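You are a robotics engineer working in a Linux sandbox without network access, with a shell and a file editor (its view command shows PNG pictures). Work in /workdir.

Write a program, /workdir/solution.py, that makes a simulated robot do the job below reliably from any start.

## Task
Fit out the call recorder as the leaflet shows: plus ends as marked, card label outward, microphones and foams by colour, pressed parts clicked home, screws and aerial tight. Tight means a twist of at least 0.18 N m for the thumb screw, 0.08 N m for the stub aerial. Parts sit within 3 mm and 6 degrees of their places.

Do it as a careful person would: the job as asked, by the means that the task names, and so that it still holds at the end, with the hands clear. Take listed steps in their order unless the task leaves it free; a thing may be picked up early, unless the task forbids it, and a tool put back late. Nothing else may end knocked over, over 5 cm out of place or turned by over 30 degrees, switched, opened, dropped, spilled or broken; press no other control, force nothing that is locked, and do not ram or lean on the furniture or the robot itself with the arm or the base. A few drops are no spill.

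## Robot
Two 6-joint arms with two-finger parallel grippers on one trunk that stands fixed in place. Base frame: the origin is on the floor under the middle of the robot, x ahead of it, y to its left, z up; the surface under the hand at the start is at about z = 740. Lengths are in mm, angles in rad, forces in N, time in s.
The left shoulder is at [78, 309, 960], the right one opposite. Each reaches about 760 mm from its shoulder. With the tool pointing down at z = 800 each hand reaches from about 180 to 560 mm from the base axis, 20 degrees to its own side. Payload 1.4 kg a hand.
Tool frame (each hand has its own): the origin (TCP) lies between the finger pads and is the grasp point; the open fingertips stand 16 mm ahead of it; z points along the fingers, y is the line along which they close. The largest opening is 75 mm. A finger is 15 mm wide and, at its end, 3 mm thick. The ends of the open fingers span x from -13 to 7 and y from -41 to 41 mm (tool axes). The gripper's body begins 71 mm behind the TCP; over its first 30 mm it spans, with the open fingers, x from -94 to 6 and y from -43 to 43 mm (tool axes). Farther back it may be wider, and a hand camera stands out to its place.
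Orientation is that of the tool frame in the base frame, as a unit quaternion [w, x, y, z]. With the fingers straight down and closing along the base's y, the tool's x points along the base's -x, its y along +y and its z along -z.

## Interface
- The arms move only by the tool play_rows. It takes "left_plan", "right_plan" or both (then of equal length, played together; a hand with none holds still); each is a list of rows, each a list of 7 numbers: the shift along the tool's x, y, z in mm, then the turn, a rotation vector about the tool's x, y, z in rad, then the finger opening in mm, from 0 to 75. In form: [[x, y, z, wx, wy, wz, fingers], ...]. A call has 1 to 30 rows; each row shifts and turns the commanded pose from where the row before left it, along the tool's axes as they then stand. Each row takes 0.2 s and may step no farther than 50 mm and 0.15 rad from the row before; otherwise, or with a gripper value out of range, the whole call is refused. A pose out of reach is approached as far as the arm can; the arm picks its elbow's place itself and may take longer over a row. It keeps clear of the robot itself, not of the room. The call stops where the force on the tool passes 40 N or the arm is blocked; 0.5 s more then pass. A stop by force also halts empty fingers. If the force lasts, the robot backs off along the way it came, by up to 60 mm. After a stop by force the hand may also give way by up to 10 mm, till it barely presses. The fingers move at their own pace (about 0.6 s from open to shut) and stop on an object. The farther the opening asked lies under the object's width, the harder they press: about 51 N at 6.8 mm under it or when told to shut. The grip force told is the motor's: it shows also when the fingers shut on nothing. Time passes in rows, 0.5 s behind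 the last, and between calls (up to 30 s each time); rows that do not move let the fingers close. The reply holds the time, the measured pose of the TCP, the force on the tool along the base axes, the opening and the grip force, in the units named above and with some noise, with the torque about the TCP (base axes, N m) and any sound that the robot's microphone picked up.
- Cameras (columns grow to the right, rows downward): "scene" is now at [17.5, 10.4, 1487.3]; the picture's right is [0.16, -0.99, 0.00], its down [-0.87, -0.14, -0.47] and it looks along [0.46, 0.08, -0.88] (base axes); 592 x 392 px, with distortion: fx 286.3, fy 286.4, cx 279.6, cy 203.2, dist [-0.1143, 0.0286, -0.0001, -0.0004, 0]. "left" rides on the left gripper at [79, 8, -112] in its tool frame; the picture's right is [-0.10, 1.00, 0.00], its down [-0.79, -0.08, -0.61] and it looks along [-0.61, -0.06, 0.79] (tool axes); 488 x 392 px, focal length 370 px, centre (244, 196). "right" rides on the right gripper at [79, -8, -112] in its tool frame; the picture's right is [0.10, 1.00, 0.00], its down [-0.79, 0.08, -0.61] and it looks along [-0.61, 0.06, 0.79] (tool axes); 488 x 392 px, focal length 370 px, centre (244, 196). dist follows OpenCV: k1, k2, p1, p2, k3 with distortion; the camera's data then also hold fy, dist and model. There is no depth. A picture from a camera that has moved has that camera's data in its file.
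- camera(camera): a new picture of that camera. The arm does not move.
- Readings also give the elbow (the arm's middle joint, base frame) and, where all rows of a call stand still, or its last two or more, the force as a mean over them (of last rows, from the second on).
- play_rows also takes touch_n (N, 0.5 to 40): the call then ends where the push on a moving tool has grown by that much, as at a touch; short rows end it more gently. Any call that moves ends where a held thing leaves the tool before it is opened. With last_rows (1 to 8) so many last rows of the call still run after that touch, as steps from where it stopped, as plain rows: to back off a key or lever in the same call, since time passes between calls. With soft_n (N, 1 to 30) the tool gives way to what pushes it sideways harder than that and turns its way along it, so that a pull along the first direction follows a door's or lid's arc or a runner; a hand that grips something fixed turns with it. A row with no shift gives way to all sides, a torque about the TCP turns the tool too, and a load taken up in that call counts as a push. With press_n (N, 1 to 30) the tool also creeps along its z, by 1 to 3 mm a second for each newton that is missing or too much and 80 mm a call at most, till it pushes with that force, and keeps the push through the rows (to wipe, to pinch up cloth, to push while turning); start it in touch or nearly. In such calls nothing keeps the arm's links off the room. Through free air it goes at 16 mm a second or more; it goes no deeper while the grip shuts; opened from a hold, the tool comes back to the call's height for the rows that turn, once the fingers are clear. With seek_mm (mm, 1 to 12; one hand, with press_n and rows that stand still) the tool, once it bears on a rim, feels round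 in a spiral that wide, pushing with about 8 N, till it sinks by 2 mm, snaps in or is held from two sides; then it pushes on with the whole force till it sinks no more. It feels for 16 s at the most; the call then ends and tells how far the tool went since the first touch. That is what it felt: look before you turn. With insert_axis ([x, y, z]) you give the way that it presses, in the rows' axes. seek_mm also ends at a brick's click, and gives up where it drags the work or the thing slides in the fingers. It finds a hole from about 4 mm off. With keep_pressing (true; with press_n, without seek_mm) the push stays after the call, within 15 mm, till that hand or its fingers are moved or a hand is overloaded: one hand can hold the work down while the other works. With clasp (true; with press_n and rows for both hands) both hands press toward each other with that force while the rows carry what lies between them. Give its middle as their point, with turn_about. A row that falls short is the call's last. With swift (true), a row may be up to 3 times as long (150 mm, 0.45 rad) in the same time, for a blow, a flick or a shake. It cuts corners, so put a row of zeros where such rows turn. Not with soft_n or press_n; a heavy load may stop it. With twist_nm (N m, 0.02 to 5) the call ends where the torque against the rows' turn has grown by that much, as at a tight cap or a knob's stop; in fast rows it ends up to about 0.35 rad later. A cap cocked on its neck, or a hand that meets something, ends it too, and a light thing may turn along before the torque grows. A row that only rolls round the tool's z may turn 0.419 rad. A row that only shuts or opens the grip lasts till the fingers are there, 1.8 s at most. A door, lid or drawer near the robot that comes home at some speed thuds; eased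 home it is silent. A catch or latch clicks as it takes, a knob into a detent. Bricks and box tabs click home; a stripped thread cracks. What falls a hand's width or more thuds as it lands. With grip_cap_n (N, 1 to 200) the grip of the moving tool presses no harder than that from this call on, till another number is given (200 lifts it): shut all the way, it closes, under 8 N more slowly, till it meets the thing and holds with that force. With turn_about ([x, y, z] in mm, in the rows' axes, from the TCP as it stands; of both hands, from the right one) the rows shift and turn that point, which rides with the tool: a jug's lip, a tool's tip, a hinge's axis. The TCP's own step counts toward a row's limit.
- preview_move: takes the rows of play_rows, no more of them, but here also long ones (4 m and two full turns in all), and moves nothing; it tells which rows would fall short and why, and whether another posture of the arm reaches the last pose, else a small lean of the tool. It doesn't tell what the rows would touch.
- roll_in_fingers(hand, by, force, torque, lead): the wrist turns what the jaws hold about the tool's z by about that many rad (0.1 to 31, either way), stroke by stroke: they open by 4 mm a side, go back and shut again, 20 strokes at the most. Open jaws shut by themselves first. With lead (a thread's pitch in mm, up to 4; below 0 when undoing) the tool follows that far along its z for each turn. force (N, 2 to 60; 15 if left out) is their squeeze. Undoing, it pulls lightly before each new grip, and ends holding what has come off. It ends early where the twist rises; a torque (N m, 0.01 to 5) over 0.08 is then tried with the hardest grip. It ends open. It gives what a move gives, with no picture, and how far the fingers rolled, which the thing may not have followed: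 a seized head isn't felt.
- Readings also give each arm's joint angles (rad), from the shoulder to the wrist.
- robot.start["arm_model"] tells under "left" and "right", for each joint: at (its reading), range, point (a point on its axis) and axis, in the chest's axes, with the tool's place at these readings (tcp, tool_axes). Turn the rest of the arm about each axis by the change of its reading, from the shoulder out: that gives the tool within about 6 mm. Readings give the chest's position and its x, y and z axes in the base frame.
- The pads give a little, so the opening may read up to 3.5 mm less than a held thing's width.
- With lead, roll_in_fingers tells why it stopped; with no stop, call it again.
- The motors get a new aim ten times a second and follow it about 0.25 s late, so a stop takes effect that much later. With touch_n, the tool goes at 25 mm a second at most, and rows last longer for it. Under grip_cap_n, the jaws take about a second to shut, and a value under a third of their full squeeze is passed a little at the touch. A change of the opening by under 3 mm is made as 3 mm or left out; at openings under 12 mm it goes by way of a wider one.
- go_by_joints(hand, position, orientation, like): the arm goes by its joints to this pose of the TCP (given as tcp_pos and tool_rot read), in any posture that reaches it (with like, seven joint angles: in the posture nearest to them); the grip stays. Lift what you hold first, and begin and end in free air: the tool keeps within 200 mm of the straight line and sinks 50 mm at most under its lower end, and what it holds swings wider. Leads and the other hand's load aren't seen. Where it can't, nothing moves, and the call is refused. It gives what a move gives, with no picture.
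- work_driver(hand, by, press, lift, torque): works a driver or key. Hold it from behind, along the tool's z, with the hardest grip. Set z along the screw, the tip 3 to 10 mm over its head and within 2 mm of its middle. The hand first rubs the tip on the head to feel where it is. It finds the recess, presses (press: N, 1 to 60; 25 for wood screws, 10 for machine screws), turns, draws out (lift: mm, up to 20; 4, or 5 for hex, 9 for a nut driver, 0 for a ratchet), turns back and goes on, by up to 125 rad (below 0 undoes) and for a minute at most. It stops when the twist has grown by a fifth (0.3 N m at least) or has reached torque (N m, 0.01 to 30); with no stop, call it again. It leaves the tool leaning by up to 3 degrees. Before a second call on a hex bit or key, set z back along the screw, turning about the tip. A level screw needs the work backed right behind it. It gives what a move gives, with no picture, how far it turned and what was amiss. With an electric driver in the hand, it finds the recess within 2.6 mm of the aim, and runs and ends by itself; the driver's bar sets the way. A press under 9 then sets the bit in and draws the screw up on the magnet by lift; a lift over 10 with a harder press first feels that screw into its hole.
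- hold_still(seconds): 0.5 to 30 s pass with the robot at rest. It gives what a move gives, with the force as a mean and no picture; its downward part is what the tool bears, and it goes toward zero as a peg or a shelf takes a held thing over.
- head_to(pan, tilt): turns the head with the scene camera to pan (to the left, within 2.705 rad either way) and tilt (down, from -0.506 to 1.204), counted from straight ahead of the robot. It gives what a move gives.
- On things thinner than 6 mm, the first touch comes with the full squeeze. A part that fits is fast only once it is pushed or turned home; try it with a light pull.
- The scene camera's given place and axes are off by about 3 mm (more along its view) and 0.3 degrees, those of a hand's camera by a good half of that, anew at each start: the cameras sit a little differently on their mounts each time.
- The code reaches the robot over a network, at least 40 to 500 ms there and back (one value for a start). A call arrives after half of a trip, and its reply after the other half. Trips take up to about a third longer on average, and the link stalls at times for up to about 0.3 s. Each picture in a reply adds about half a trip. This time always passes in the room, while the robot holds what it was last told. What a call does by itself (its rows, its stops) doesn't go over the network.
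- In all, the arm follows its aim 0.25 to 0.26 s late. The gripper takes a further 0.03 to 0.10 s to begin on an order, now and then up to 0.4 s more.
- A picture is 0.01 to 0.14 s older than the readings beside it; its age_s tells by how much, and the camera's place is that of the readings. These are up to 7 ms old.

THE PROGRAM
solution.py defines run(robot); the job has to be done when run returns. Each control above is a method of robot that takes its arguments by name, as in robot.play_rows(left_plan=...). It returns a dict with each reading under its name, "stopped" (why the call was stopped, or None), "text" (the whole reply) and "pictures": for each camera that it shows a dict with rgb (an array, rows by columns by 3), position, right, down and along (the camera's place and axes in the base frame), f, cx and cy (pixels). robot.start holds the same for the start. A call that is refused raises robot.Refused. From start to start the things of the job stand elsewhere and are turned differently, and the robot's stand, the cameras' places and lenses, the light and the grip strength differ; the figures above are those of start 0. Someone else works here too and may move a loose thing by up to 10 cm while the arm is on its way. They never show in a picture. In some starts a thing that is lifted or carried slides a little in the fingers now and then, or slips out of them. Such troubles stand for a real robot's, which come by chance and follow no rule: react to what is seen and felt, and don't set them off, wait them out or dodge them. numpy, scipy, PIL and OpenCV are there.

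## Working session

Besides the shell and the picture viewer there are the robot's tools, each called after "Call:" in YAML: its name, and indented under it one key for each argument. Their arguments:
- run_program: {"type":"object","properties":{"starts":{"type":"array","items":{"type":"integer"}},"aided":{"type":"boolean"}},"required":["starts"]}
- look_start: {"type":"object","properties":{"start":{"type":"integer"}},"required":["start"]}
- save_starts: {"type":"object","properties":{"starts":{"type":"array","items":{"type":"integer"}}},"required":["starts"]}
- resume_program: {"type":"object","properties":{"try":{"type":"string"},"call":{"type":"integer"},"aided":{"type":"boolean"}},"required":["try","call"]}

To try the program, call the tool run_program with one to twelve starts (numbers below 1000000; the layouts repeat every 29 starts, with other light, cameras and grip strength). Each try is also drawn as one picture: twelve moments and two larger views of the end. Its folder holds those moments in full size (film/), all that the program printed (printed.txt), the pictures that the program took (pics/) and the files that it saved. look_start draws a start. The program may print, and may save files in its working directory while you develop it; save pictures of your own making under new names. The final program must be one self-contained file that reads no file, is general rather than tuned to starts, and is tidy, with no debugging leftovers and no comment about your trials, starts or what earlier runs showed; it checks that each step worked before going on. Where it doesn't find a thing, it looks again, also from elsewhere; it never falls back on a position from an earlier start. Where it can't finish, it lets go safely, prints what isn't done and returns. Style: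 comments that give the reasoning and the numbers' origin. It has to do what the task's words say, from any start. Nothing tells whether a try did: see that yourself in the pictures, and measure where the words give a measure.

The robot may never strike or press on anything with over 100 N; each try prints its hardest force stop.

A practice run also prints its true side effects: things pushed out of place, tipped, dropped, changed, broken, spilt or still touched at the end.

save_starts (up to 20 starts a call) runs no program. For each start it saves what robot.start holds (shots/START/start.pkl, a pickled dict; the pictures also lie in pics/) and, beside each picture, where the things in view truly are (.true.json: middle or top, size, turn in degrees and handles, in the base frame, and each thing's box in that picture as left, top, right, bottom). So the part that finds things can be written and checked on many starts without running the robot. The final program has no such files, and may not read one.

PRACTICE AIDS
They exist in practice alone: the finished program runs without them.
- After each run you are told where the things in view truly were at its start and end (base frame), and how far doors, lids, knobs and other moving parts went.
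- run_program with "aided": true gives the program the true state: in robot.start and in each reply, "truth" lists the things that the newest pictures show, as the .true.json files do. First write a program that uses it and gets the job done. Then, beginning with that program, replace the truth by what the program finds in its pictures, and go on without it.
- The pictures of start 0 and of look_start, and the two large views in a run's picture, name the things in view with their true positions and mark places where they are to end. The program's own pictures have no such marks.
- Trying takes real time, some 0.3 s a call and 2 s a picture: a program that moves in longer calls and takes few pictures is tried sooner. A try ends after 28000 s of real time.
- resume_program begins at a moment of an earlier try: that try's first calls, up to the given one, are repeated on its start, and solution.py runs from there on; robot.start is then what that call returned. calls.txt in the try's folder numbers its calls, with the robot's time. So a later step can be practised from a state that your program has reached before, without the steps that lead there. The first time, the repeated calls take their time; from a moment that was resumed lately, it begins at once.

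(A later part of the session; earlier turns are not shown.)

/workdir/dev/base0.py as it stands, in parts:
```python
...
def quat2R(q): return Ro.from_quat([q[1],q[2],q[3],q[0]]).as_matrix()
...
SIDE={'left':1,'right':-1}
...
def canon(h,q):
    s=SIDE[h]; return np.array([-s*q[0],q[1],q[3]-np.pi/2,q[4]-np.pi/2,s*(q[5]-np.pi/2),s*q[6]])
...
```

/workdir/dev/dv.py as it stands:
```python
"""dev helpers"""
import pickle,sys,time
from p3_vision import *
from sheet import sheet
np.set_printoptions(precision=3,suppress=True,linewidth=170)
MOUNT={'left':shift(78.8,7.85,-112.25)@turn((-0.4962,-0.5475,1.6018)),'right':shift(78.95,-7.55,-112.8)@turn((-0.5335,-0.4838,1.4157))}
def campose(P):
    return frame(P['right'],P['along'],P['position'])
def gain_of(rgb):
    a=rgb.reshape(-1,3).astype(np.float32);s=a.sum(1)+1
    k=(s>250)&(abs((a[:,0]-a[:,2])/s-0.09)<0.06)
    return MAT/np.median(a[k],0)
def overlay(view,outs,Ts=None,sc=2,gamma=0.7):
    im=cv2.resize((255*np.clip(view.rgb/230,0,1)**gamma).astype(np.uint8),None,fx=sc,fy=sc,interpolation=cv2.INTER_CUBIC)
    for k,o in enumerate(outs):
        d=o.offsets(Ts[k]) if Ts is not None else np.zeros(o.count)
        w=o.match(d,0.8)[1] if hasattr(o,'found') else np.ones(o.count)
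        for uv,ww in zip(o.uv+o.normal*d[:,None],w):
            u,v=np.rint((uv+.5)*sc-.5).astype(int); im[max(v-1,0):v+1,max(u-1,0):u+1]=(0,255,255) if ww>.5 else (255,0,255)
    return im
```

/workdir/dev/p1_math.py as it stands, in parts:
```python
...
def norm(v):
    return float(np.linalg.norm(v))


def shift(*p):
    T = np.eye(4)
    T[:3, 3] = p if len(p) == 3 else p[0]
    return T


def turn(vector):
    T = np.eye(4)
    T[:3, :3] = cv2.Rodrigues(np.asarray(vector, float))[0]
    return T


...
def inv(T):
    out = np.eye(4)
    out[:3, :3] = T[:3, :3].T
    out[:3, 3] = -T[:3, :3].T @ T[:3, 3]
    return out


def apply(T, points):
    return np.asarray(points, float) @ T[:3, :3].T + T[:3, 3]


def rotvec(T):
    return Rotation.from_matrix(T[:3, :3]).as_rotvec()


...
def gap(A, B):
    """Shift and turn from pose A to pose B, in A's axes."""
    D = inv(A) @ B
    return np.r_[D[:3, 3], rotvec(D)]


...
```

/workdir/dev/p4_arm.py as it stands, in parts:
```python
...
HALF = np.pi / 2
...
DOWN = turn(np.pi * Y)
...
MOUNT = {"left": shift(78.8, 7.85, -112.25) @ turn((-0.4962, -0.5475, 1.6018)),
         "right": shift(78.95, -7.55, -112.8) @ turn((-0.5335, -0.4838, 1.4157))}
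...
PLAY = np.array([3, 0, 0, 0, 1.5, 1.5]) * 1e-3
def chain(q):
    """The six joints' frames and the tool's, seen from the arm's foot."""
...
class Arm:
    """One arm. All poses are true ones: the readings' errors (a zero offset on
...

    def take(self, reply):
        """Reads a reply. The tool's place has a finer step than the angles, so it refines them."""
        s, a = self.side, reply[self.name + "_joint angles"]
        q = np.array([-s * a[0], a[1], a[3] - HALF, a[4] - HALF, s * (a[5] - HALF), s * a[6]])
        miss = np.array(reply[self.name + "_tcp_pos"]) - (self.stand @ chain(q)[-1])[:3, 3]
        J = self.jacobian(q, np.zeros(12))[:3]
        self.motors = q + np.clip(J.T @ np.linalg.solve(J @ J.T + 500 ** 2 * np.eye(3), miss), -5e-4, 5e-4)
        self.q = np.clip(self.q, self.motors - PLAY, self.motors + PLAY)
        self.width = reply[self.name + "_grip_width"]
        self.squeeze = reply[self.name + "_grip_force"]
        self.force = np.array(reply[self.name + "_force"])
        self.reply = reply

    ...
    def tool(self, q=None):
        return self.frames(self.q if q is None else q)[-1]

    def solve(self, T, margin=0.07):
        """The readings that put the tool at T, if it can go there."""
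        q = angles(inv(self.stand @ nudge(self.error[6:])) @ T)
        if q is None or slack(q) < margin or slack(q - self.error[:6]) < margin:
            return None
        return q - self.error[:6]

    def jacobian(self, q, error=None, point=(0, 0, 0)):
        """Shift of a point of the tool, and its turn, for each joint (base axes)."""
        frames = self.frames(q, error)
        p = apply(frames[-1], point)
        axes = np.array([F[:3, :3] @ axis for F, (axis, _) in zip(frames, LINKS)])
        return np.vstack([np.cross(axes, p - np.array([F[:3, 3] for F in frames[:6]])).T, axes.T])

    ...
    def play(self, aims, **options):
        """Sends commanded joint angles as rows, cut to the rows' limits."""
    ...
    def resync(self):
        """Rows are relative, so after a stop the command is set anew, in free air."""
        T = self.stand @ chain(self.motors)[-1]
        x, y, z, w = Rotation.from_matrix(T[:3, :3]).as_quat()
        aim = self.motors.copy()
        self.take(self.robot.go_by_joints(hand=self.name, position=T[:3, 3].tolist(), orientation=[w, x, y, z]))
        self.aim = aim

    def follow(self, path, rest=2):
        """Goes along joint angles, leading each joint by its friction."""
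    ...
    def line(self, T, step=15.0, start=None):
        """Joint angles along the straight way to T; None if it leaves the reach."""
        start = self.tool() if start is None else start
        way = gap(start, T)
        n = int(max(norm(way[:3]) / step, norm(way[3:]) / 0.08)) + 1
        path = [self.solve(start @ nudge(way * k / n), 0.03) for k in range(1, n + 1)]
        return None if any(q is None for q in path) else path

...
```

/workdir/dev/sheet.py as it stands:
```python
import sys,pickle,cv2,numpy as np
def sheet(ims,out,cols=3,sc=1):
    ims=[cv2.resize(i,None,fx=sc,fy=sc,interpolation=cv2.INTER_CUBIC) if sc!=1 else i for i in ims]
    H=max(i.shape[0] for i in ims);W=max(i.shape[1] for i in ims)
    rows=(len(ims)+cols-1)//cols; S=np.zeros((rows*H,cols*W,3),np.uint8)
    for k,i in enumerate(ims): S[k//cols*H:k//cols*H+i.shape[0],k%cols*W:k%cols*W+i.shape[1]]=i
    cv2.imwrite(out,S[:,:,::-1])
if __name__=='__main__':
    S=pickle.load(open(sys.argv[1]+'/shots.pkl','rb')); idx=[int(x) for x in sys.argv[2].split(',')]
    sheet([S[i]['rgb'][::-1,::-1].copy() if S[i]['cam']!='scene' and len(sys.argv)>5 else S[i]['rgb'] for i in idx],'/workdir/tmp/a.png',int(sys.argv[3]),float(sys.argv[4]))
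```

View /workdir/tmp/a.png

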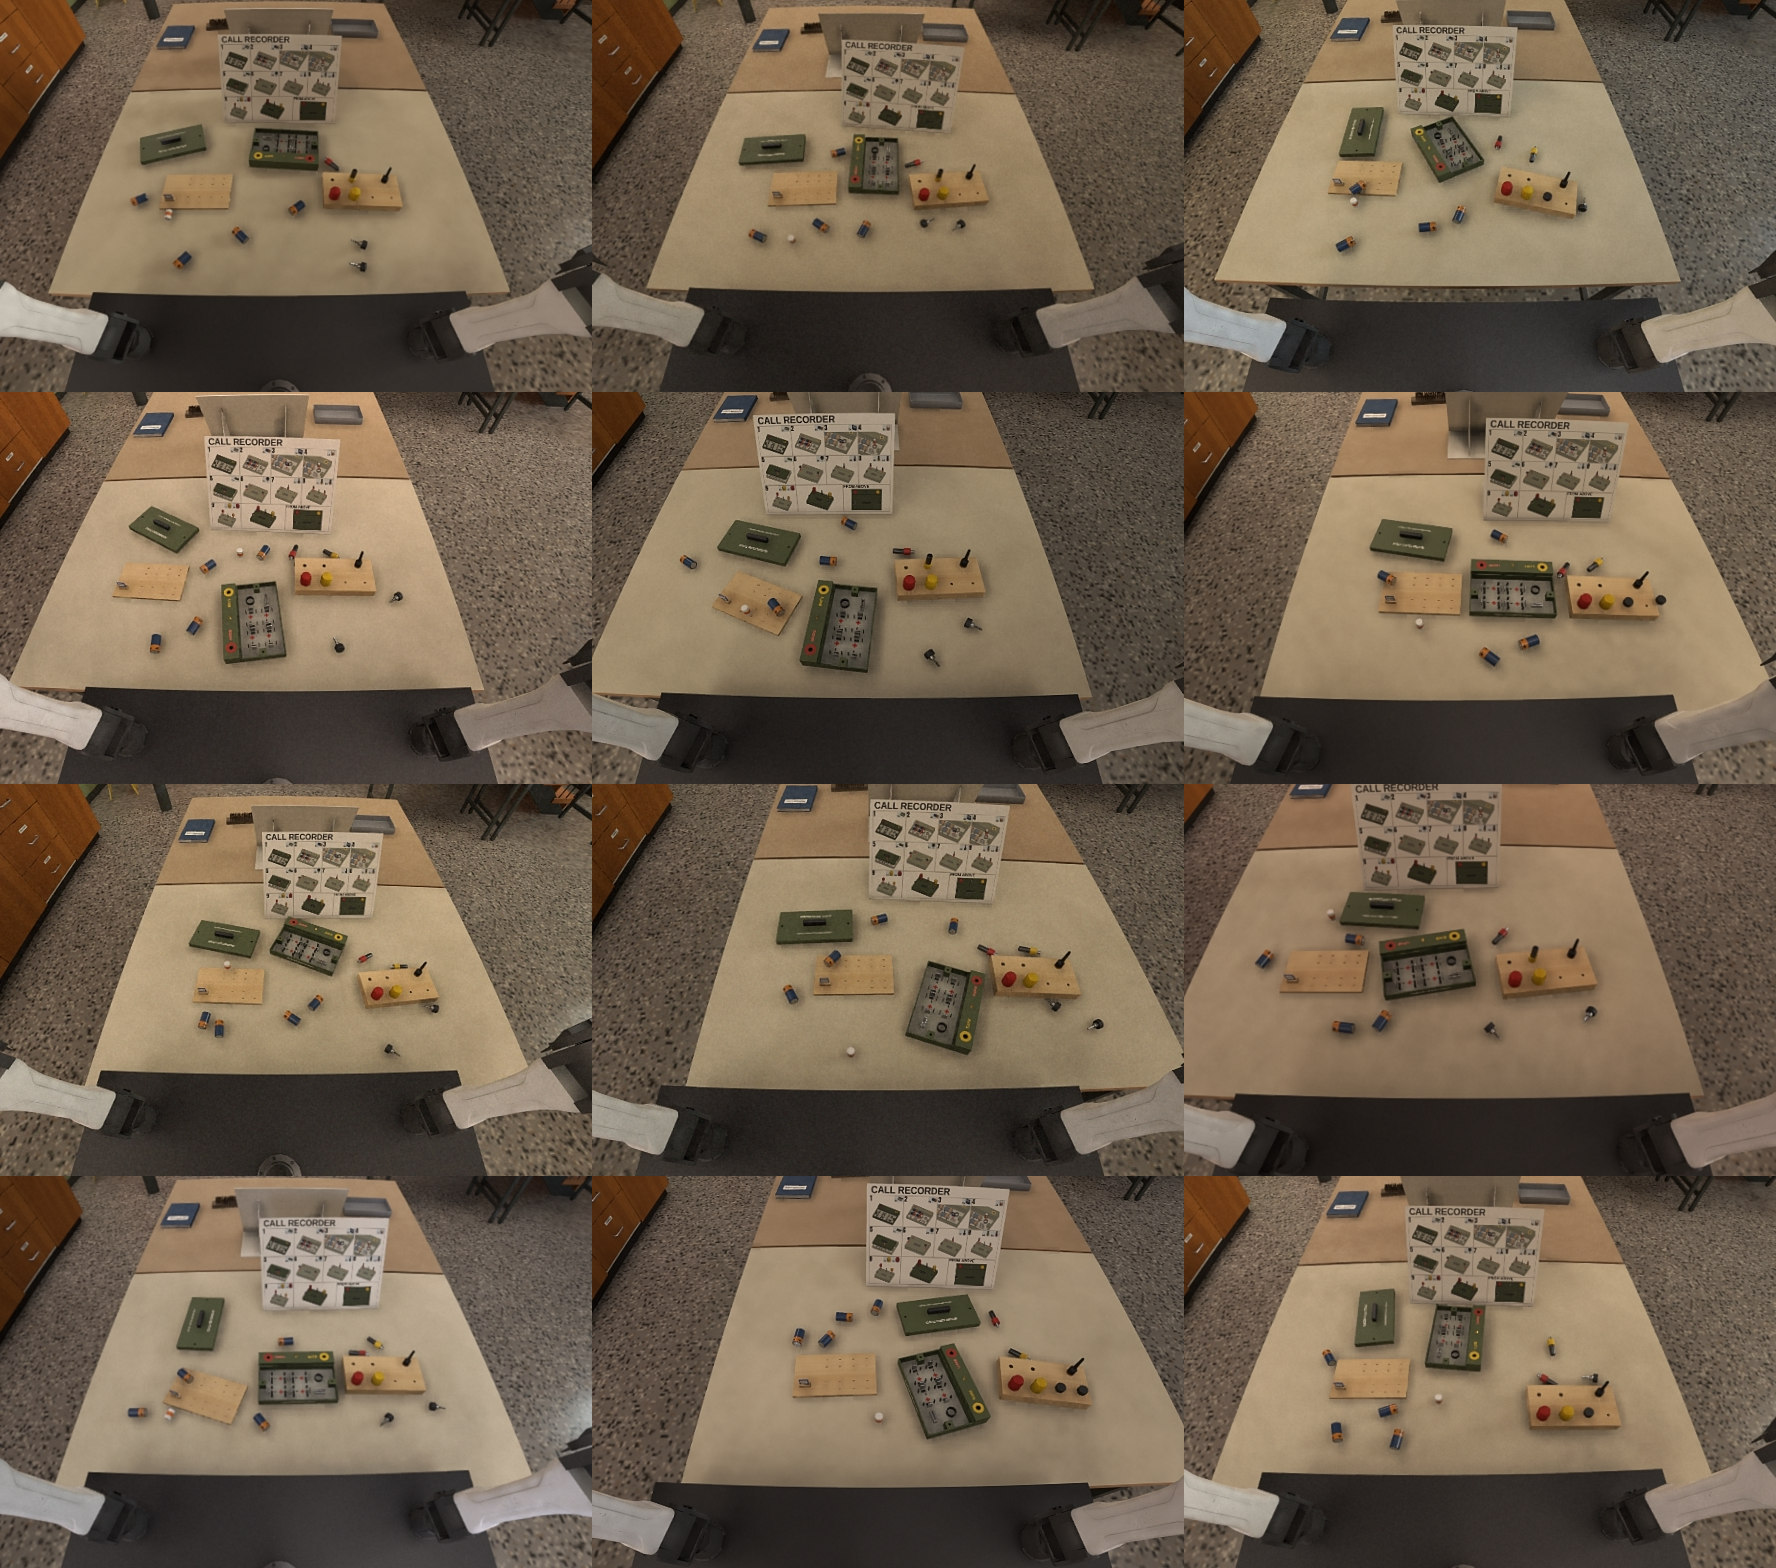

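```bash
cd /workdir; cat > tmp/m3.py <<'E'
import sys,glob; sys.path.insert(0,'/workdir/dev')
from dv import *
from p4_arm import *
import base0
rows=[];allq=[]
for r in('007_start23','007_start15'):
    for P in pickle.load(open(f'runs/{r}/shots.pkl','rb')):
        h=P['cam']
        if h=='scene': continue
        R=P['read'];q=base0.canon(h,R[h+'_joint angles']);F=shift(60,300*base0.SIDE[h],960);T=F@chain(q)[-1]
        Tr=shift(R[h+'_tcp_pos']);Tr[:3,:3]=base0.quat2R(R[h+'_tool_rot'])
        rows.append((r,h,gap(T,Tr),inv(Tr)@campose(P),inv(T)@campose(P),Tr,campose(P),q));allq.append(R[h+'_joint angles'])
for r in('007_start23','007_start15'):
  for h in('left','right'):
    a=[x for x in rows if x[0]==r and x[1]==h];g=np.array([x[2] for x in a]);print(r,h,'fk-vs-tcp',g.mean(0)*[1,1,1,1e3,1e3,1e3],g.std(0)*[1,1,1,1e3,1e3,1e3])
    for k in(3,4):
        g=np.array([gap(MOUNT[h],x[k]) for x in a]);print('   cam',k,g.std(0)*[1,1,1,1e3,1e3,1e3])
print({k:v for k,v in P.items() if k in('position','right','along')},R[h+'_tcp_pos'],R[h+'_tool_rot'],R['chest position'] if 'chest position' in R else R.keys(),R.get('chest axes'))
allq=np.array(allq)
for j in(0,1,3,4,5,6):
    st=np.linspace(1.2e-3,2.2e-3,40001);c=np.abs(np.exp(2j*np.pi*allq[:40,j,None]/st).mean(0));print(j,st[c.argmax()],c.max())
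E
python3 tmp/m3.py
```

```text
007_start23 left fk-vs-tcp [-0.039  0.083 -0.071 -0.046 -0.243 -0.007] [0.294 0.259 0.319 1.149 0.74  1.026]
   cam 3 [0.5   0.271 0.24  0.848 0.884 0.968]
   cam 4 [0.566 0.32  0.282 0.612 0.851 0.712]
007_start23 right fk-vs-tcp [-0.016  0.     0.023  0.313 -0.131  0.005] [0.283 0.208 0.279 0.804 1.3   1.116]
   cam 3 [0.413 0.356 0.246 0.989 0.883 0.694]
   cam 4 [0.37  0.304 0.251 1.033 0.874 0.887]
007_start15 left fk-vs-tcp [ 0.028 -0.009 -0.07  -0.367  0.021  0.011] [0.26  0.275 0.271 1.128 0.784 1.188]
   cam 3 [0.395 0.49  0.282 0.782 0.733 0.655]
   cam 4 [0.41  0.527 0.286 0.857 0.81  0.898]
007_start15 right fk-vs-tcp [ 0.038 -0.     0.097 -0.059 -0.185 -0.076] [0.302 0.306 0.254 1.403 1.169 1.243]
   cam 3 [0.394 0.448 0.281 0.838 1.095 0.836]
   cam 4 [0.304 0.46  0.429 0.907 1.353 0.902]
{'position': array([  18.9,    6. , 1488.1]), 'right': array([ 0.092, -0.996,  0.   ]), 'along': array([ 0.479,  0.044, -0.877])} [440.3, 15.5, 904.7] [0.128, -0.699, 0.703, -0.036] [-0.0, -0.1, 960.1] [[1.0, 0.0, 0.0], [0.0, 1.0, 0.0], [0.0, 0.0, 1.0]]
0 0.0017460499999999999 0.5965732666661396
1 0.001744775 0.6560048588718357
3 0.001745075 0.6651744933986942
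4 0.001745375 0.604840906138889
5 0.001745575 0.5882153329055029
6 0.0017453500000000001 0.5881991501280682
```

```bash
cd /workdir; python3 - <<'E'
s=open('dev/p4_arm.py').read()
a=s.index('    def take(self, reply):');b=s.index('        self.q = np.clip(self.q')
s=s[:a]+'''    def take(self, reply):
        """Reads a reply. The angles come in steps of 0.1 degrees (0.6 mrad of error),
        the tool's place to 0.1 mm and its turn to 0.7 mrad; all are weighed together."""
        s, a = self.side, np.radians(np.degrees(reply[self.name + "_joint angles"]).round(1))
        q = np.array([-s * a[0], a[1], a[3] - HALF, a[4] - HALF, s * (a[5] - HALF), s * a[6]])
        T = self.stand @ chain(q)[-1]
        read = Rotation.from_quat(np.roll(reply[self.name + "_tool_rot"], -1)).as_matrix()
        miss = np.r_[reply[self.name + "_tcp_pos"] - T[:3, 3], rotvec(read @ T[:3, :3].T)]
        J = self.jacobian(q, np.zeros(12))
        noise = np.diag((np.repeat([0.1, 8e-4], 3) / 6e-4) ** 2)
        self.motors = q + J.T @ np.linalg.solve(J @ J.T + noise, miss)
'''+s[b:]
open('dev/p4_arm.py','w').write(s)
E
cat > solution.py <<'E'
import sys; sys.path.insert(0,'/workdir/dev')
from p4_arm import *
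import pickle
def run(robot):
    a=Arm(robot,'left');log=[];a.resync()
    def rec(): log.append(np.r_[a.reply['t'],a.aim,a.motors,a.reply['left_tcp_pos'],a.reply['left_tool_rot'],a.reply['left_joint angles']])
    a.follow([a.solve(shift(380,80,860)@turn(Z*-.6)@DOWN)],4)
    for k in range(10): a.play([a.aim]);rec()
    for d in [1]*14+[-1]*20+[1]*20:
        a.play([a.aim+d*np.array([1.25,3,2.5,2.5,2.5,2.5])*1e-3*(1+(len(log)%20<4))]*2);rec()
    np.save('log.npy',log)
E
```

```text
(no output)
```

Call:
run_program:
  starts: [32]

```text
start 32: the program ran to its end; ended at 66 s after 66 calls; force stops 0; side effects: none; picture: runs/010_start32/film.png
truly, at the start (base frame, mm): recorder case middle [616.0, -14.0, 764.0], turned -2.0 degrees; drier canister middle [335.0, 231.0, 755.0], turned -17.0 degrees; recorder lid middle [687.0, 356.0, 760.0], turned -86.0 degrees; recorder cell middle [669.0, 116.0, 753.0], turned 109.0 degrees; recorder cell middle [346.0, 338.0, 753.0], turned 67.0 degrees; recorder cell middle [381.0, 149.0, 753.0], turned -126.0 degrees; recorder cell middle [371.0, 20.0, 753.0], turned -25.0 degrees; thumb screw middle [397.0, -175.0, 752.0], turned -153.0 degrees; thumb screw middle [379.0, -263.0, 752.0], turned -145.0 degrees; stub aerial middle [550.0, -323.0, 804.0], turned -85.0 degrees; red microphone middle [623.0, -151.0, 750.0], turned 44.0 degrees; yellow microphone middle [539.0, -218.0, 790.0], turned -85.0 degrees; red foam windshield middle [471.0, -164.0, 790.0], turned -85.0 degrees; yellow foam windshield middle [476.0, -223.0, 790.0], turned -85.0 degrees; cell board middle [523.0, 222.0, 750.0], turned -88.0 degrees; drilled block middle [511.0, -251.0, 759.0], turned -85.0 degrees
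truly, at the end (base frame, mm): recorder case middle [616.0, -14.0, 764.0], turned -2.0 degrees; drier canister middle [335.0, 231.0, 755.0], turned -17.0 degrees; recorder lid middle [687.0, 356.0, 760.0], turned -86.0 degrees; recorder cell middle [669.0, 116.0, 753.0], turned 109.0 degrees; recorder cell middle [346.0, 338.0, 753.0], turned 67.0 degrees; recorder cell middle [381.0, 149.0, 753.0], turned -126.0 degrees; recorder cell middle [371.0, 20.0, 753.0], turned -25.0 degrees; thumb screw middle [397.0, -175.0, 752.0], turned -153.0 degrees; thumb screw middle [379.0, -263.0, 752.0], turned -145.0 degrees; stub aerial middle [550.0, -323.0, 804.0], turned -85.0 degrees; red microphone middle [623.0, -151.0, 750.0], turned 44.0 degrees; yellow microphone middle [539.0, -218.0, 790.0], turned -85.0 degrees; red foam windshield middle [471.0, -164.0, 790.0], turned -85.0 degrees; yellow foam windshield middle [476.0, -223.0, 790.0], turned -85.0 degrees; cell board middle [523.0, 222.0, 750.0], turned -88.0 degrees; drilled block middle [511.0, -251.0, 759.0], turned -85.0 degrees
```

```bash
cd /workdir; python3 - <<'E'
import numpy as np,glob
np.set_printoptions(precision=1,suppress=True,linewidth=170)
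L=np.load(sorted(glob.glob('runs/*/log.npy'))[-1])
print(np.c_[L[:10,13:16],L[:10,16:]*1e3,(L[:10,7:13]-L[0,7:13])*1e3])
print(np.c_[(L[:,1:7]-L[:,7:13]),np.diff(L[:,7:13],axis=0,prepend=L[:1,7:13])][24:]*1e3)
E
```

```text
[[ 379.9   80.4  858.9    1.   301.   953.     3.   606.   691.     0.  1377.  1072.  1578.    -7.     0.     0.     0.     0.     0.     0. ]
 [ 380.    80.4  858.9    2.   301.   953.     3.   606.   691.     0.  1377.  1072.  1578.    -7.     0.    -0.1   -0.    -0.4    0.2   -0. ]
 [ 380.1   80.3  858.9    2.   301.   953.     3.   606.   691.     0.  1377.  1072.  1578.    -7.    -0.    -0.    -0.3   -0.6    0.2    0. ]
 [ 380.1   80.2  858.9    2.   301.   953.     3.   606.   691.     0.  1377.  1072.  1578.    -7.    -0.2   -0.    -0.3   -0.7    0.2    0.1]
 [ 380.2   80.2  858.9    2.   301.   953.     3.   606.   691.     0.  1377.  1072.  1578.    -7.    -0.1    0.    -0.5   -0.8    0.2    0. ]
 [ 380.2   80.1  859.     2.   301.   953.     3.   606.   691.     0.  1375.  1072.  1578.    -7.    -0.2    0.4   -1.4   -0.2    0.1    0.1]
 [ 380.3   80.   859.     2.   301.   953.     3.   606.   691.     0.  1375.  1072.  1578.    -7.    -0.2    0.5   -1.7   -0.4    0.1    0.1]
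 [ 380.3   80.   859.     2.   301.   953.     3.   606.   691.     0.  1375.  1072.  1578.    -7.    -0.2    0.5   -1.7   -0.4    0.1    0.1]
 [ 380.5   79.8  859.     2.   301.   953.     3.   606.   691.     0.  1375.  1072.  1578.    -7.    -0.3    0.6   -2.1   -0.7    0.1    0.1]
 [ 380.6   79.8  859.     2.   301.   953.     3.   606.   693.     0.  1375.  1072.  1578.    -7.    -0.2    1.2   -2.7   -0.6    0.1    0.1]]
[[  5.2  16.7   5.8   4.3   6.7   7.5  -0.6   3.4  -0.3   3.3   0.8   2.1]
 [  4.   13.5   3.    1.1   3.7   5.   -0.    0.1   0.3   0.7   0.5   0. ]
 [  2.3  10.5   0.6  -1.3   2.1   2.7   0.4   0.   -0.1  -0.1  -0.9  -0.2]
 [  1.3   7.8  -1.6  -3.2   0.2   0.1  -0.2  -0.3  -0.3  -0.6  -0.6   0.1]
 [  0.4   4.8  -4.   -5.7  -2.2  -2.6  -0.4   0.   -0.   -0.   -0.2   0.2]
 [  0.9   1.8  -6.9  -6.4  -4.4  -4.2  -1.7  -0.    0.3  -1.8  -0.2  -0.9]
 [ -0.5  -0.8  -9.2  -9.1  -6.8  -5.6   0.1  -0.3  -0.2   0.2  -0.1  -1.1]
 [ -1.6  -3.2 -10.9  -5.   -5.6  -8.   -0.2  -0.6  -0.7  -6.6  -3.7  -0. ]
 [ -1.5  -6.1 -11.   -7.2  -7.4 -10.2  -1.3  -0.2  -2.5  -0.2  -0.7  -0.3]
 [ -2.4  -8.9 -13.3  -8.2  -7.3  -6.1  -0.3  -0.2  -0.1  -1.6  -2.6  -6.7]
 [ -2.9 -11.4 -15.4  -8.5 -10.5  -8.8  -0.7  -0.5  -0.4  -2.2   0.6   0.2]
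 [ -4.  -14.  -12.9  -7.6  -8.9  -7.6  -0.2  -0.4  -5.   -3.4  -4.1  -3.7]
 [ -5.3 -16.7 -13.6  -8.6  -7.9  -8.9   0.1  -0.4  -1.9  -1.4  -3.5  -1.2]
 [ -5.8 -19.4 -14.6  -5.4  -8.5  -9.1  -0.7  -0.3  -1.5  -5.7  -1.9  -2.3]
 [ -6.  -22.1 -16.9  -1.2 -11.1  -9.9  -1.   -0.3  -0.3  -6.7   0.1  -1.7]
 [ -6.3 -24.6 -17.8  -3.8 -10.2  -8.2  -1.   -0.6  -1.5   0.2  -3.4  -4.2]
 [ -8.  -23.8 -20.8  -1.9  -8.7 -10.4  -0.7  -6.7  -2.   -7.   -6.5  -2.8]
 [ -6.5 -29.6 -15.3  -7.1  -8.3  -6.7  -4.1  -0.2 -10.5   0.2  -5.4  -8.7]
 [ -7.4 -31.1 -15.9  -8.2  -7.2  -9.7  -1.5  -4.5  -4.5  -3.9  -6.1  -2. ]
 [ -8.1 -33.2 -13.4  -9.8  -6.2  -6.1  -1.9  -3.9  -7.5  -3.4  -6.   -8.6]
 [ -6.8 -28.3 -10.   -5.   -3.4  -3.6  -0.   -1.9  -0.9  -2.3  -0.3   0. ]
 [ -6.1 -25.   -7.8  -2.9  -1.1  -0.9   0.6  -0.3   0.3   0.4   0.2  -0.3]
 [ -4.5 -22.6  -4.2  -0.8  -0.3   1.5  -0.3   0.6  -1.1   0.4   1.7   0.1]
 [ -3.  -19.6  -1.7   0.3   2.3   3.9  -0.3  -0.    0.1   1.3  -0.1   0.1]
 [ -3.2 -15.8  -0.4   3.    4.9   6.1   1.4  -0.8   1.1  -0.2  -0.1   0.2]
 [ -3.2 -13.1   1.9   5.1   7.2   7.4   1.3   0.3   0.2   0.4   0.2   1.2]
 [ -0.2 -10.1   4.5   7.8   6.3   8.1  -1.7  -0.   -0.1  -0.2   3.4   1.8]
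 [ -0.8  -7.6   6.9  10.1   9.   10.5   1.8   0.5   0.1   0.2  -0.2   0. ]
 [ -0.9  -5.    8.6   5.8  10.1   9.    1.4   0.5   0.8   6.8   1.4   4. ]
 [  0.4  -2.2  10.8   8.1  12.   11.5  -0.    0.1   0.3   0.2   0.7   0. ]
 [  1.8   1.1   7.1  11.    9.    8.2  -0.2  -0.3   6.2  -0.4   5.5   5.8]
 [  2.3   3.7   9.8   6.4  11.2  11.    0.8   0.4  -0.2   7.1   0.3  -0.2]
 [  3.3   5.9  10.7   8.8   7.5   9.3   0.2   0.8   1.6   0.    6.2   4.1]
 [  4.    9.1   9.5  11.2   7.7   9.5   0.6  -0.2   3.7   0.2   2.3   2.3]
 [  3.8  11.8   5.9  13.3   9.2  10.    1.5   0.4   6.1   0.4   1.    2. ]
 [  4.7  15.    7.6   4.    9.6   9.5   0.3  -0.3   0.9  11.8   2.1   3. ]
 [  3.9  19.5  12.2   7.   11.3  14.2   3.2   1.6   0.3   1.9   3.3   0.3]
 [  1.3  18.3  13.2   6.5  11.   10.7   5.1   7.2   4.1   5.5   5.3   8.4]
 [  2.4  20.8  13.8   8.5  12.2  10.7   1.4   3.5   4.3   3.    3.9   5. ]
 [  3.1  23.2  10.9   9.6  11.8  13.4   1.8   3.6   7.9   3.9   5.3   2.3]]
```

```bash
cd /workdir; cat > solution.py <<'E'
import sys; sys.path.insert(0,'/workdir/dev')
from p4_arm import *
np.set_printoptions(precision=2,suppress=True,linewidth=170)
def run(robot):
    a=Arm(robot,'left');a.resync();rng=np.random.default_rng(1);D=np.array([5.5,22,13,12,10,9])*1e-3;out=[]
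    for k in range(21):
        mode=k%3
        T=shift(380+rng.uniform(-30,30),80+rng.uniform(-30,30),850)@turn(Z*rng.uniform(-1.5,.3))@DOWN
        a.follow([a.solve(shift(0,0,30)@T)],0);a.follow(a.line(T),2)
        es=[];lag={(j,s):s*D[j] for j in(3,4) for s in(-1,1)};way=np.ones(6)
        for i in range(5):
            miss=(T[:3,3]-a.tool()[:3,3])[:2];es.append(norm(miss))
            if i==4: break
            st=np.zeros(6);J=a.jacobian(a.q);st[3:5]=np.linalg.solve(J[:2,3:5],miss);use=np.abs(st)*np.linalg.norm(J[:2],axis=0)>.25
            aim=a.aim.copy();back=a.aim.copy();m0=a.motors.copy()
            if i==0: aim[:3]=back[:3]=a.motors[:3]+.5*(a.aim-a.motors)[:3]
            for j in(3,4):
                if not use[j]: continue
                s=int(np.sign(st[j])) if mode==0 or i==0 else int(way[j]);way[j]=s
                aim[j]=a.q[j]+st[j]+s*PLAY[j]+lag[j,s];back[j]=aim[j] if mode==0 else min(s*a.motors[j],s*(a.q[j]+st[j]))*s-s*(D[j]+(.008 if mode==1 else .02))
            a.play([aim]*2 if mode==0 else [back,back,aim,aim])
            for j in(3,4):
                if use[j]:
                    s=int(way[j]);now=a.aim[j]-a.motors[j]
                    if mode: a.q[j]=a.motors[j]-s*PLAY[j]
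                    lag[j,s]=now if abs(a.motors[j]-m0[j])>1.2e-3 or mode else now+s*1e-3
        m0=a.motors.copy();p0=a.tool()[:3,3];aim=a.aim.copy();aim[3:]=a.motors[3:]+.3*(a.aim-a.motors)[3:];aim[1]=a.motors[1]+D[1]+.012
        a.play([aim,aim]);print(mode,np.array(es),'drop',(a.motors-m0)*1e3);out.append([mode]+es)
    out=np.array(out)
    for m in range(3): print(m,np.median(out[out[:,0]==m,1:],0),(out[out[:,0]==m,2:]<.5).mean())
E
```

```text
(no output)
```

Call:
run_program:
  starts: [34,41]

```text
start 34: the program ran to its end; ended at 190 s after 148 calls; force stops 0; side effects: none; picture: runs/011_start34/film.png
truly, at the start (base frame, mm): recorder case middle [694.0, 59.0, 764.0], turned 28.0 degrees; drier canister middle [475.0, 329.0, 755.0], turned -108.0 degrees; recorder lid middle [777.0, 362.0, 760.0], turned -179.0 degrees; recorder cell middle [341.0, 329.0, 753.0], turned -57.0 degrees; recorder cell middle [395.0, 102.0, 753.0], turned -84.0 degrees; recorder cell middle [525.0, 326.0, 762.0], turned -47.0 degrees; recorder cell middle [435.0, 13.0, 753.0], turned -20.0 degrees; memory card middle [544.0, 394.0, 765.0], turned -93.0 degrees; thumb screw middle [477.0, -243.0, 770.0], turned -104.0 degrees; thumb screw middle [473.0, -362.0, 752.0], turned -111.0 degrees; stub aerial middle [526.0, -302.0, 804.0], turned -104.0 degrees; red microphone middle [719.0, -120.0, 750.0], turned -79.0 degrees; yellow microphone middle [669.0, -234.0, 750.0], turned -134.0 degrees; red foam windshield middle [503.0, -126.0, 790.0], turned -104.0 degrees; yellow foam windshield middle [489.0, -184.0, 790.0], turned -104.0 degrees; cell board middle [576.0, 314.0, 750.0], turned -93.0 degrees
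truly, at the end (base frame, mm): recorder case middle [694.0, 59.0, 764.0], turned 28.0 degrees; drier canister middle [475.0, 329.0, 755.0], turned -108.0 degrees; recorder lid middle [777.0, 362.0, 760.0], turned -179.0 degrees; recorder cell middle [341.0, 329.0, 753.0], turned -57.0 degrees; recorder cell middle [395.0, 102.0, 753.0], turned -84.0 degrees; recorder cell middle [525.0, 326.0, 762.0], turned -47.0 degrees; recorder cell middle [435.0, 13.0, 753.0], turned -20.0 degrees; memory card middle [544.0, 394.0, 765.0], turned -93.0 degrees; thumb screw middle [477.0, -243.0, 770.0], turned -104.0 degrees; thumb screw middle [473.0, -362.0, 752.0], turned -111.0 degrees; stub aerial middle [526.0, -302.0, 804.0], turned -104.0 degrees; red microphone middle [719.0, -120.0, 750.0], turned -79.0 degrees; yellow microphone middle [669.0, -234.0, 750.0], turned -134.0 degrees; red foam windshield middle [503.0, -126.0, 790.0], turned -104.0 degrees; yellow foam windshield middle [489.0, -184.0, 790.0], turned -104.0 degrees; drilled block middle [514.0, -221.0, 759.0], turned -104.0 degrees
0 [0.57 0.47 0.4  1.45 0.42] drop [-0.04 11.53  0.86 -0.4   0.71  0.08]
1 [1.19 1.16 0.6  0.47 0.12] drop [-0.76  8.21  0.72 -0.19  1.05 -0.38]
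2 [0.8  0.94 1.32 1.01 0.95] drop [ 0.21 17.61  0.61  0.42 -0.64 -0.08]
0 [0.38 0.53 0.74 0.81 0.5 ] drop [-0.35 19.88  0.59 -0.55 -0.68 -0.59]
1 [0.37 1.4  0.24 0.16 0.15] drop [-0.41 14.    2.22 -2.78 -0.15  0.21]
2 [1.45 0.94 0.94 0.66 0.96] drop [-0.66 13.95  0.21  0.27  0.4  -0.56]
0 [1.02 0.77 0.71 0.27 0.31] drop [-0.97 15.37  5.33  0.01  2.    0.26]
1 [0.3  0.7  0.21 0.4  0.72] drop [ 0.24 10.82  1.   -0.89  0.55 -0.17]
2 [0.19 1.38 0.9  1.58 1.34] drop [-0.53 12.85  2.02 -1.48 -0.13  0.25]
0 [1.33 3.31 2.13 0.45 0.25] drop [ 0.09 19.59  1.36 -0.72 -1.53  0.02]
1 [0.72 0.89 0.87 0.24 0.28] drop [ 0.05 12.51  1.65 -1.92 -0.48 -0.  ]
2 [0.62 0.3  1.21 0.29 1.3 ] drop [-0.78 12.71  1.35 -0.58  1.94 -1.45]
0 [0.44 1.21 0.2  0.2  0.2 ] drop [ 0.07 21.05  0.35  1.3  -0.29  0.73]
1 [0.93 1.45 0.65 0.39 1.44] drop [-0.58 14.13  1.23 -1.49 -0.33  0.29]
2 [2.02 1.9  0.82 1.05 1.06] drop [ 1.77  6.7   5.74 -6.29 -0.57  0.03]
0 [1.11 1.45 0.39 0.42 0.42] drop [-0.19 20.23  0.24  0.19  0.95  0.1 ]
1 [0.92 1.39 0.73 0.74 0.26] drop [ 0.13 15.83  1.08 -2.47 -1.8  -0.03]
2 [2.09 0.31 2.13 1.28 1.13] drop [ 0.42 14.82  1.22 -1.25  0.06 -0.41]
0 [1.91 0.29 0.23 0.27 0.25] drop [ 0.51 11.13  2.13 -3.03 -1.15 -0.95]
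1 [0.66 1.03 0.37 1.27 1.07] drop [ 1.02 14.39  0.29 -1.42 -1.77  0.63]
2 [1.67 0.66 2.63 0.55 0.96] drop [ 0.4  10.58  5.33  2.07  0.21 -0.09]
0 [1.02 0.77 0.4  0.42 0.31] 0.6071428571428571
1 [0.72 1.16 0.6  0.4  0.28] 0.42857142857142855
2 [1.45 0.94 1.21 1.01 1.06] 0.10714285714285714

start 41: the program ran to its end; ended at 213 s after 148 calls; force stops 0; side effects: none; picture: runs/011_start41/film.png
truly, at the start (base frame, mm): recorder case middle [485.0, -133.0, 764.0], turned -92.0 degrees; drier canister middle [379.0, 113.0, 755.0], turned -132.0 degrees; recorder lid middle [667.0, 158.0, 760.0], turned -101.0 degrees; recorder cell middle [520.0, 215.0, 762.0], turned -120.0 degrees; recorder cell middle [678.0, -111.0, 753.0], turned -124.0 degrees; recorder cell middle [291.0, -63.0, 753.0], turned 51.0 degrees; recorder cell middle [328.0, -164.0, 753.0], turned 110.0 degrees; memory card middle [449.0, 196.0, 765.0], turned -92.0 degrees; thumb screw middle [424.0, -436.0, 770.0], turned -92.0 degrees; thumb screw middle [430.0, -530.0, 770.0], turned -27.0 degrees; stub aerial middle [484.0, -483.0, 804.0], turned -92.0 degrees; red microphone middle [551.0, -290.0, 750.0], turned -121.0 degrees; yellow microphone middle [573.0, -392.0, 750.0], turned 64.0 degrees; red foam windshield middle [426.0, -316.0, 790.0], turned -92.0 degrees; yellow foam windshield middle [424.0, -376.0, 790.0], turned -92.0 degrees; drilled block middle [455.0, -407.0, 759.0], turned -92.0 degrees
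truly, at the end (base frame, mm): recorder case middle [485.0, -133.0, 764.0], turned -92.0 degrees; drier canister middle [379.0, 113.0, 755.0], turned -132.0 degrees; recorder lid middle [667.0, 158.0, 760.0], turned -101.0 degrees; recorder cell middle [520.0, 215.0, 762.0], turned -120.0 degrees; recorder cell middle [678.0, -111.0, 753.0], turned -124.0 degrees; recorder cell middle [291.0, -63.0, 753.0], turned 51.0 degrees; recorder cell middle [328.0, -164.0, 753.0], turned 110.0 degrees; memory card middle [449.0, 196.0, 765.0], turned -92.0 degrees; thumb screw middle [424.0, -436.0, 770.0], turned -92.0 degrees; thumb screw middle [430.0, -530.0, 770.0], turned -27.0 degrees; stub aerial middle [484.0, -483.0, 804.0], turned -92.0 degrees; red microphone middle [551.0, -290.0, 750.0], turned -121.0 degrees; yellow microphone middle [573.0, -392.0, 750.0], turned 64.0 degrees; red foam windshield middle [426.0, -316.0, 790.0], turned -92.0 degrees; yellow foam windshield middle [424.0, -376.0, 790.0], turned -92.0 degrees; cell board middle [480.0, 117.0, 750.0], turned -92.0 degrees
0 [1.56 1.39 0.86 1.02 0.77] drop [ 0.41 15.12  0.91 -1.56 -0.4  -0.25]
1 [1.28 0.39 3.15 0.63 1.29] drop [ 0.69 10.66  0.14 -0.13  0.09 -0.31]
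2 [0.4  0.2  0.19 0.19 0.28] drop [ 0.47  9.72  0.85 -2.24 -0.07 -0.21]
0 [1.15 1.54 0.39 1.14 0.39] drop [-1.13 18.94  0.89  0.18  0.79  0.4 ]
1 [0.33 0.46 0.13 0.24 0.25] drop [-0.72 16.67  1.5  -2.19 -0.28  0.37]
2 [0.89 1.36 0.97 1.59 1.52] drop [-0.42 15.46  0.24 -0.19  0.31  0.2 ]
0 [0.55 0.1  0.12 0.18 0.17] drop [-0.28  8.32  0.6  -0.96 -1.62  0.1 ]
1 [0.75 0.91 1.14 0.77 1.02] drop [ 0.29 14.36  0.09 -0.58 -0.27  1.48]
2 [0.93 0.26 0.25 0.23 0.36] drop [ 0.21  8.69  0.99 -2.73  0.2  -0.11]
0 [0.48 1.17 0.85 0.54 1.02] drop [ 0.5  14.3   1.08 -2.18 -1.58 -0.11]
1 [1.33 0.77 1.6  1.15 0.79] drop [-0.92 11.94  0.59 -1.17 -0.07  0.26]
2 [0.93 0.35 2.65 1.37 1.11] drop [-0.43 12.09  1.11 -1.27  0.33 -0.56]
0 [0.56 0.46 0.74 0.61 0.23] drop [-1.66 14.34  1.61 -2.29  0.61  0.64]
1 [1.06 1.31 2.83 0.26 0.18] drop [-0.01 11.55  1.07 -2.84 -0.95 -0.12]
2 [1.39 1.   0.43 1.98 1.21] drop [ 1.33 13.33  1.04 -0.33 -2.77 -1.56]
0 [0.35 0.21 0.48 0.58 0.72] drop [ 0.38  5.74  3.28 -2.16  0.44 -0.15]
1 [0.86 0.71 0.57 2.81 0.37] drop [ 0.15 13.76  0.89 -2.09 -0.87 -0.03]
2 [1.22 0.78 0.62 0.61 0.62] drop [-0.39 21.13  1.99  1.89 -0.06  0.05]
0 [1.08 1.76 0.77 1.45 0.81] drop [-1.57 13.31  0.75 -1.1  -0.95 -1.25]
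1 [0.57 0.1  0.49 0.36 0.58] drop [-0.73  9.88  1.54 -3.28  0.03  1.41]
2 [1.8  1.18 3.39 1.23 0.76] drop [-0.65 13.89  1.28  3.91 -1.01 -1.61]
0 [0.56 1.17 0.74 0.61 0.72] 0.35714285714285715
1 [0.86 0.71 1.14 0.63 0.58] 0.39285714285714285
2 [0.93 0.78 0.62 1.23 0.76] 0.35714285714285715
```

```bash
cd /workdir
cat > tmp/m4.py <<'E'
import sys,glob; sys.path.insert(0,'/workdir/dev')
from dv import *
from scipy.optimize import least_squares
R=sorted(glob.glob('runs/009*'))
C={0:[(219,34),(341,35),(334,124),(225,122)],1:[(842-592,40),(964-592,46),(953-592,132),(844-592,126)],2:[(1393-1184,26),(1517-1184,29),(1511-1184,115),(1400-1184,112)],3:[(205,436-392),(339,440-392),(333,533-392),(212,529-392)],4:[(754-592,414-392),(897-592,416-392),(893-592,516-392),(764-592,515-392)],7:[(869-592,800-784),(1007-592,804-784),(994-592,904-784),(869-592,901-784)],10:[(868-592,1184-1176),(1008-592,1187-1176),(995-592,1289-1176),(868-592,1286-1176)]}
V={}
for k,uv in C.items():
    P=pickle.load(open(R[k]+'/shots.pkl','rb'))[0];K=np.array([[P['f'],0,P['cx']-.5],[0,P['fy'],P['cy']-.5],[0,0,1]])
    V[k]=(cv2.undistortPoints(np.array(uv,float)[:,None],K,np.array(P['dist']))[:,0],campose(P))
def res(x):
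    W,H,l=x[:3];r=[]
    for i,(n,T) in enumerate(V.values()):
        p=x[3+3*i:6+3*i];Q=apply(inv(T)@shift(p[0],p[1],742)@turn(Z*p[2])@turn(Y*l),[(0,W,H),(0,-W,H),(0,-W,0),(0,W,0)]);r.append((Q[:,:2]/Q[:,2:]-n).ravel()*300)
    return np.concatenate(r)
r=least_squares(res,[220,330,.4]+[820,0,0]*len(V));print(r.x[:3],r.x[3:].reshape(-1,3),r.fun.std())
E
python3 tmp/m4.py
```

```text
[211.274 301.909   0.571] [[ 827.816    0.899   -0.016]
 [ 809.633 -105.145   -0.06 ]
 [ 857.165   30.956   -0.038]
 [ 725.638   29.453   -0.038]
 [ 777.041  143.505   -0.033]
 [ 804.889 -201.832   -0.006]
 [ 824.838 -200.559   -0.004]] 0.9742544971141219
```

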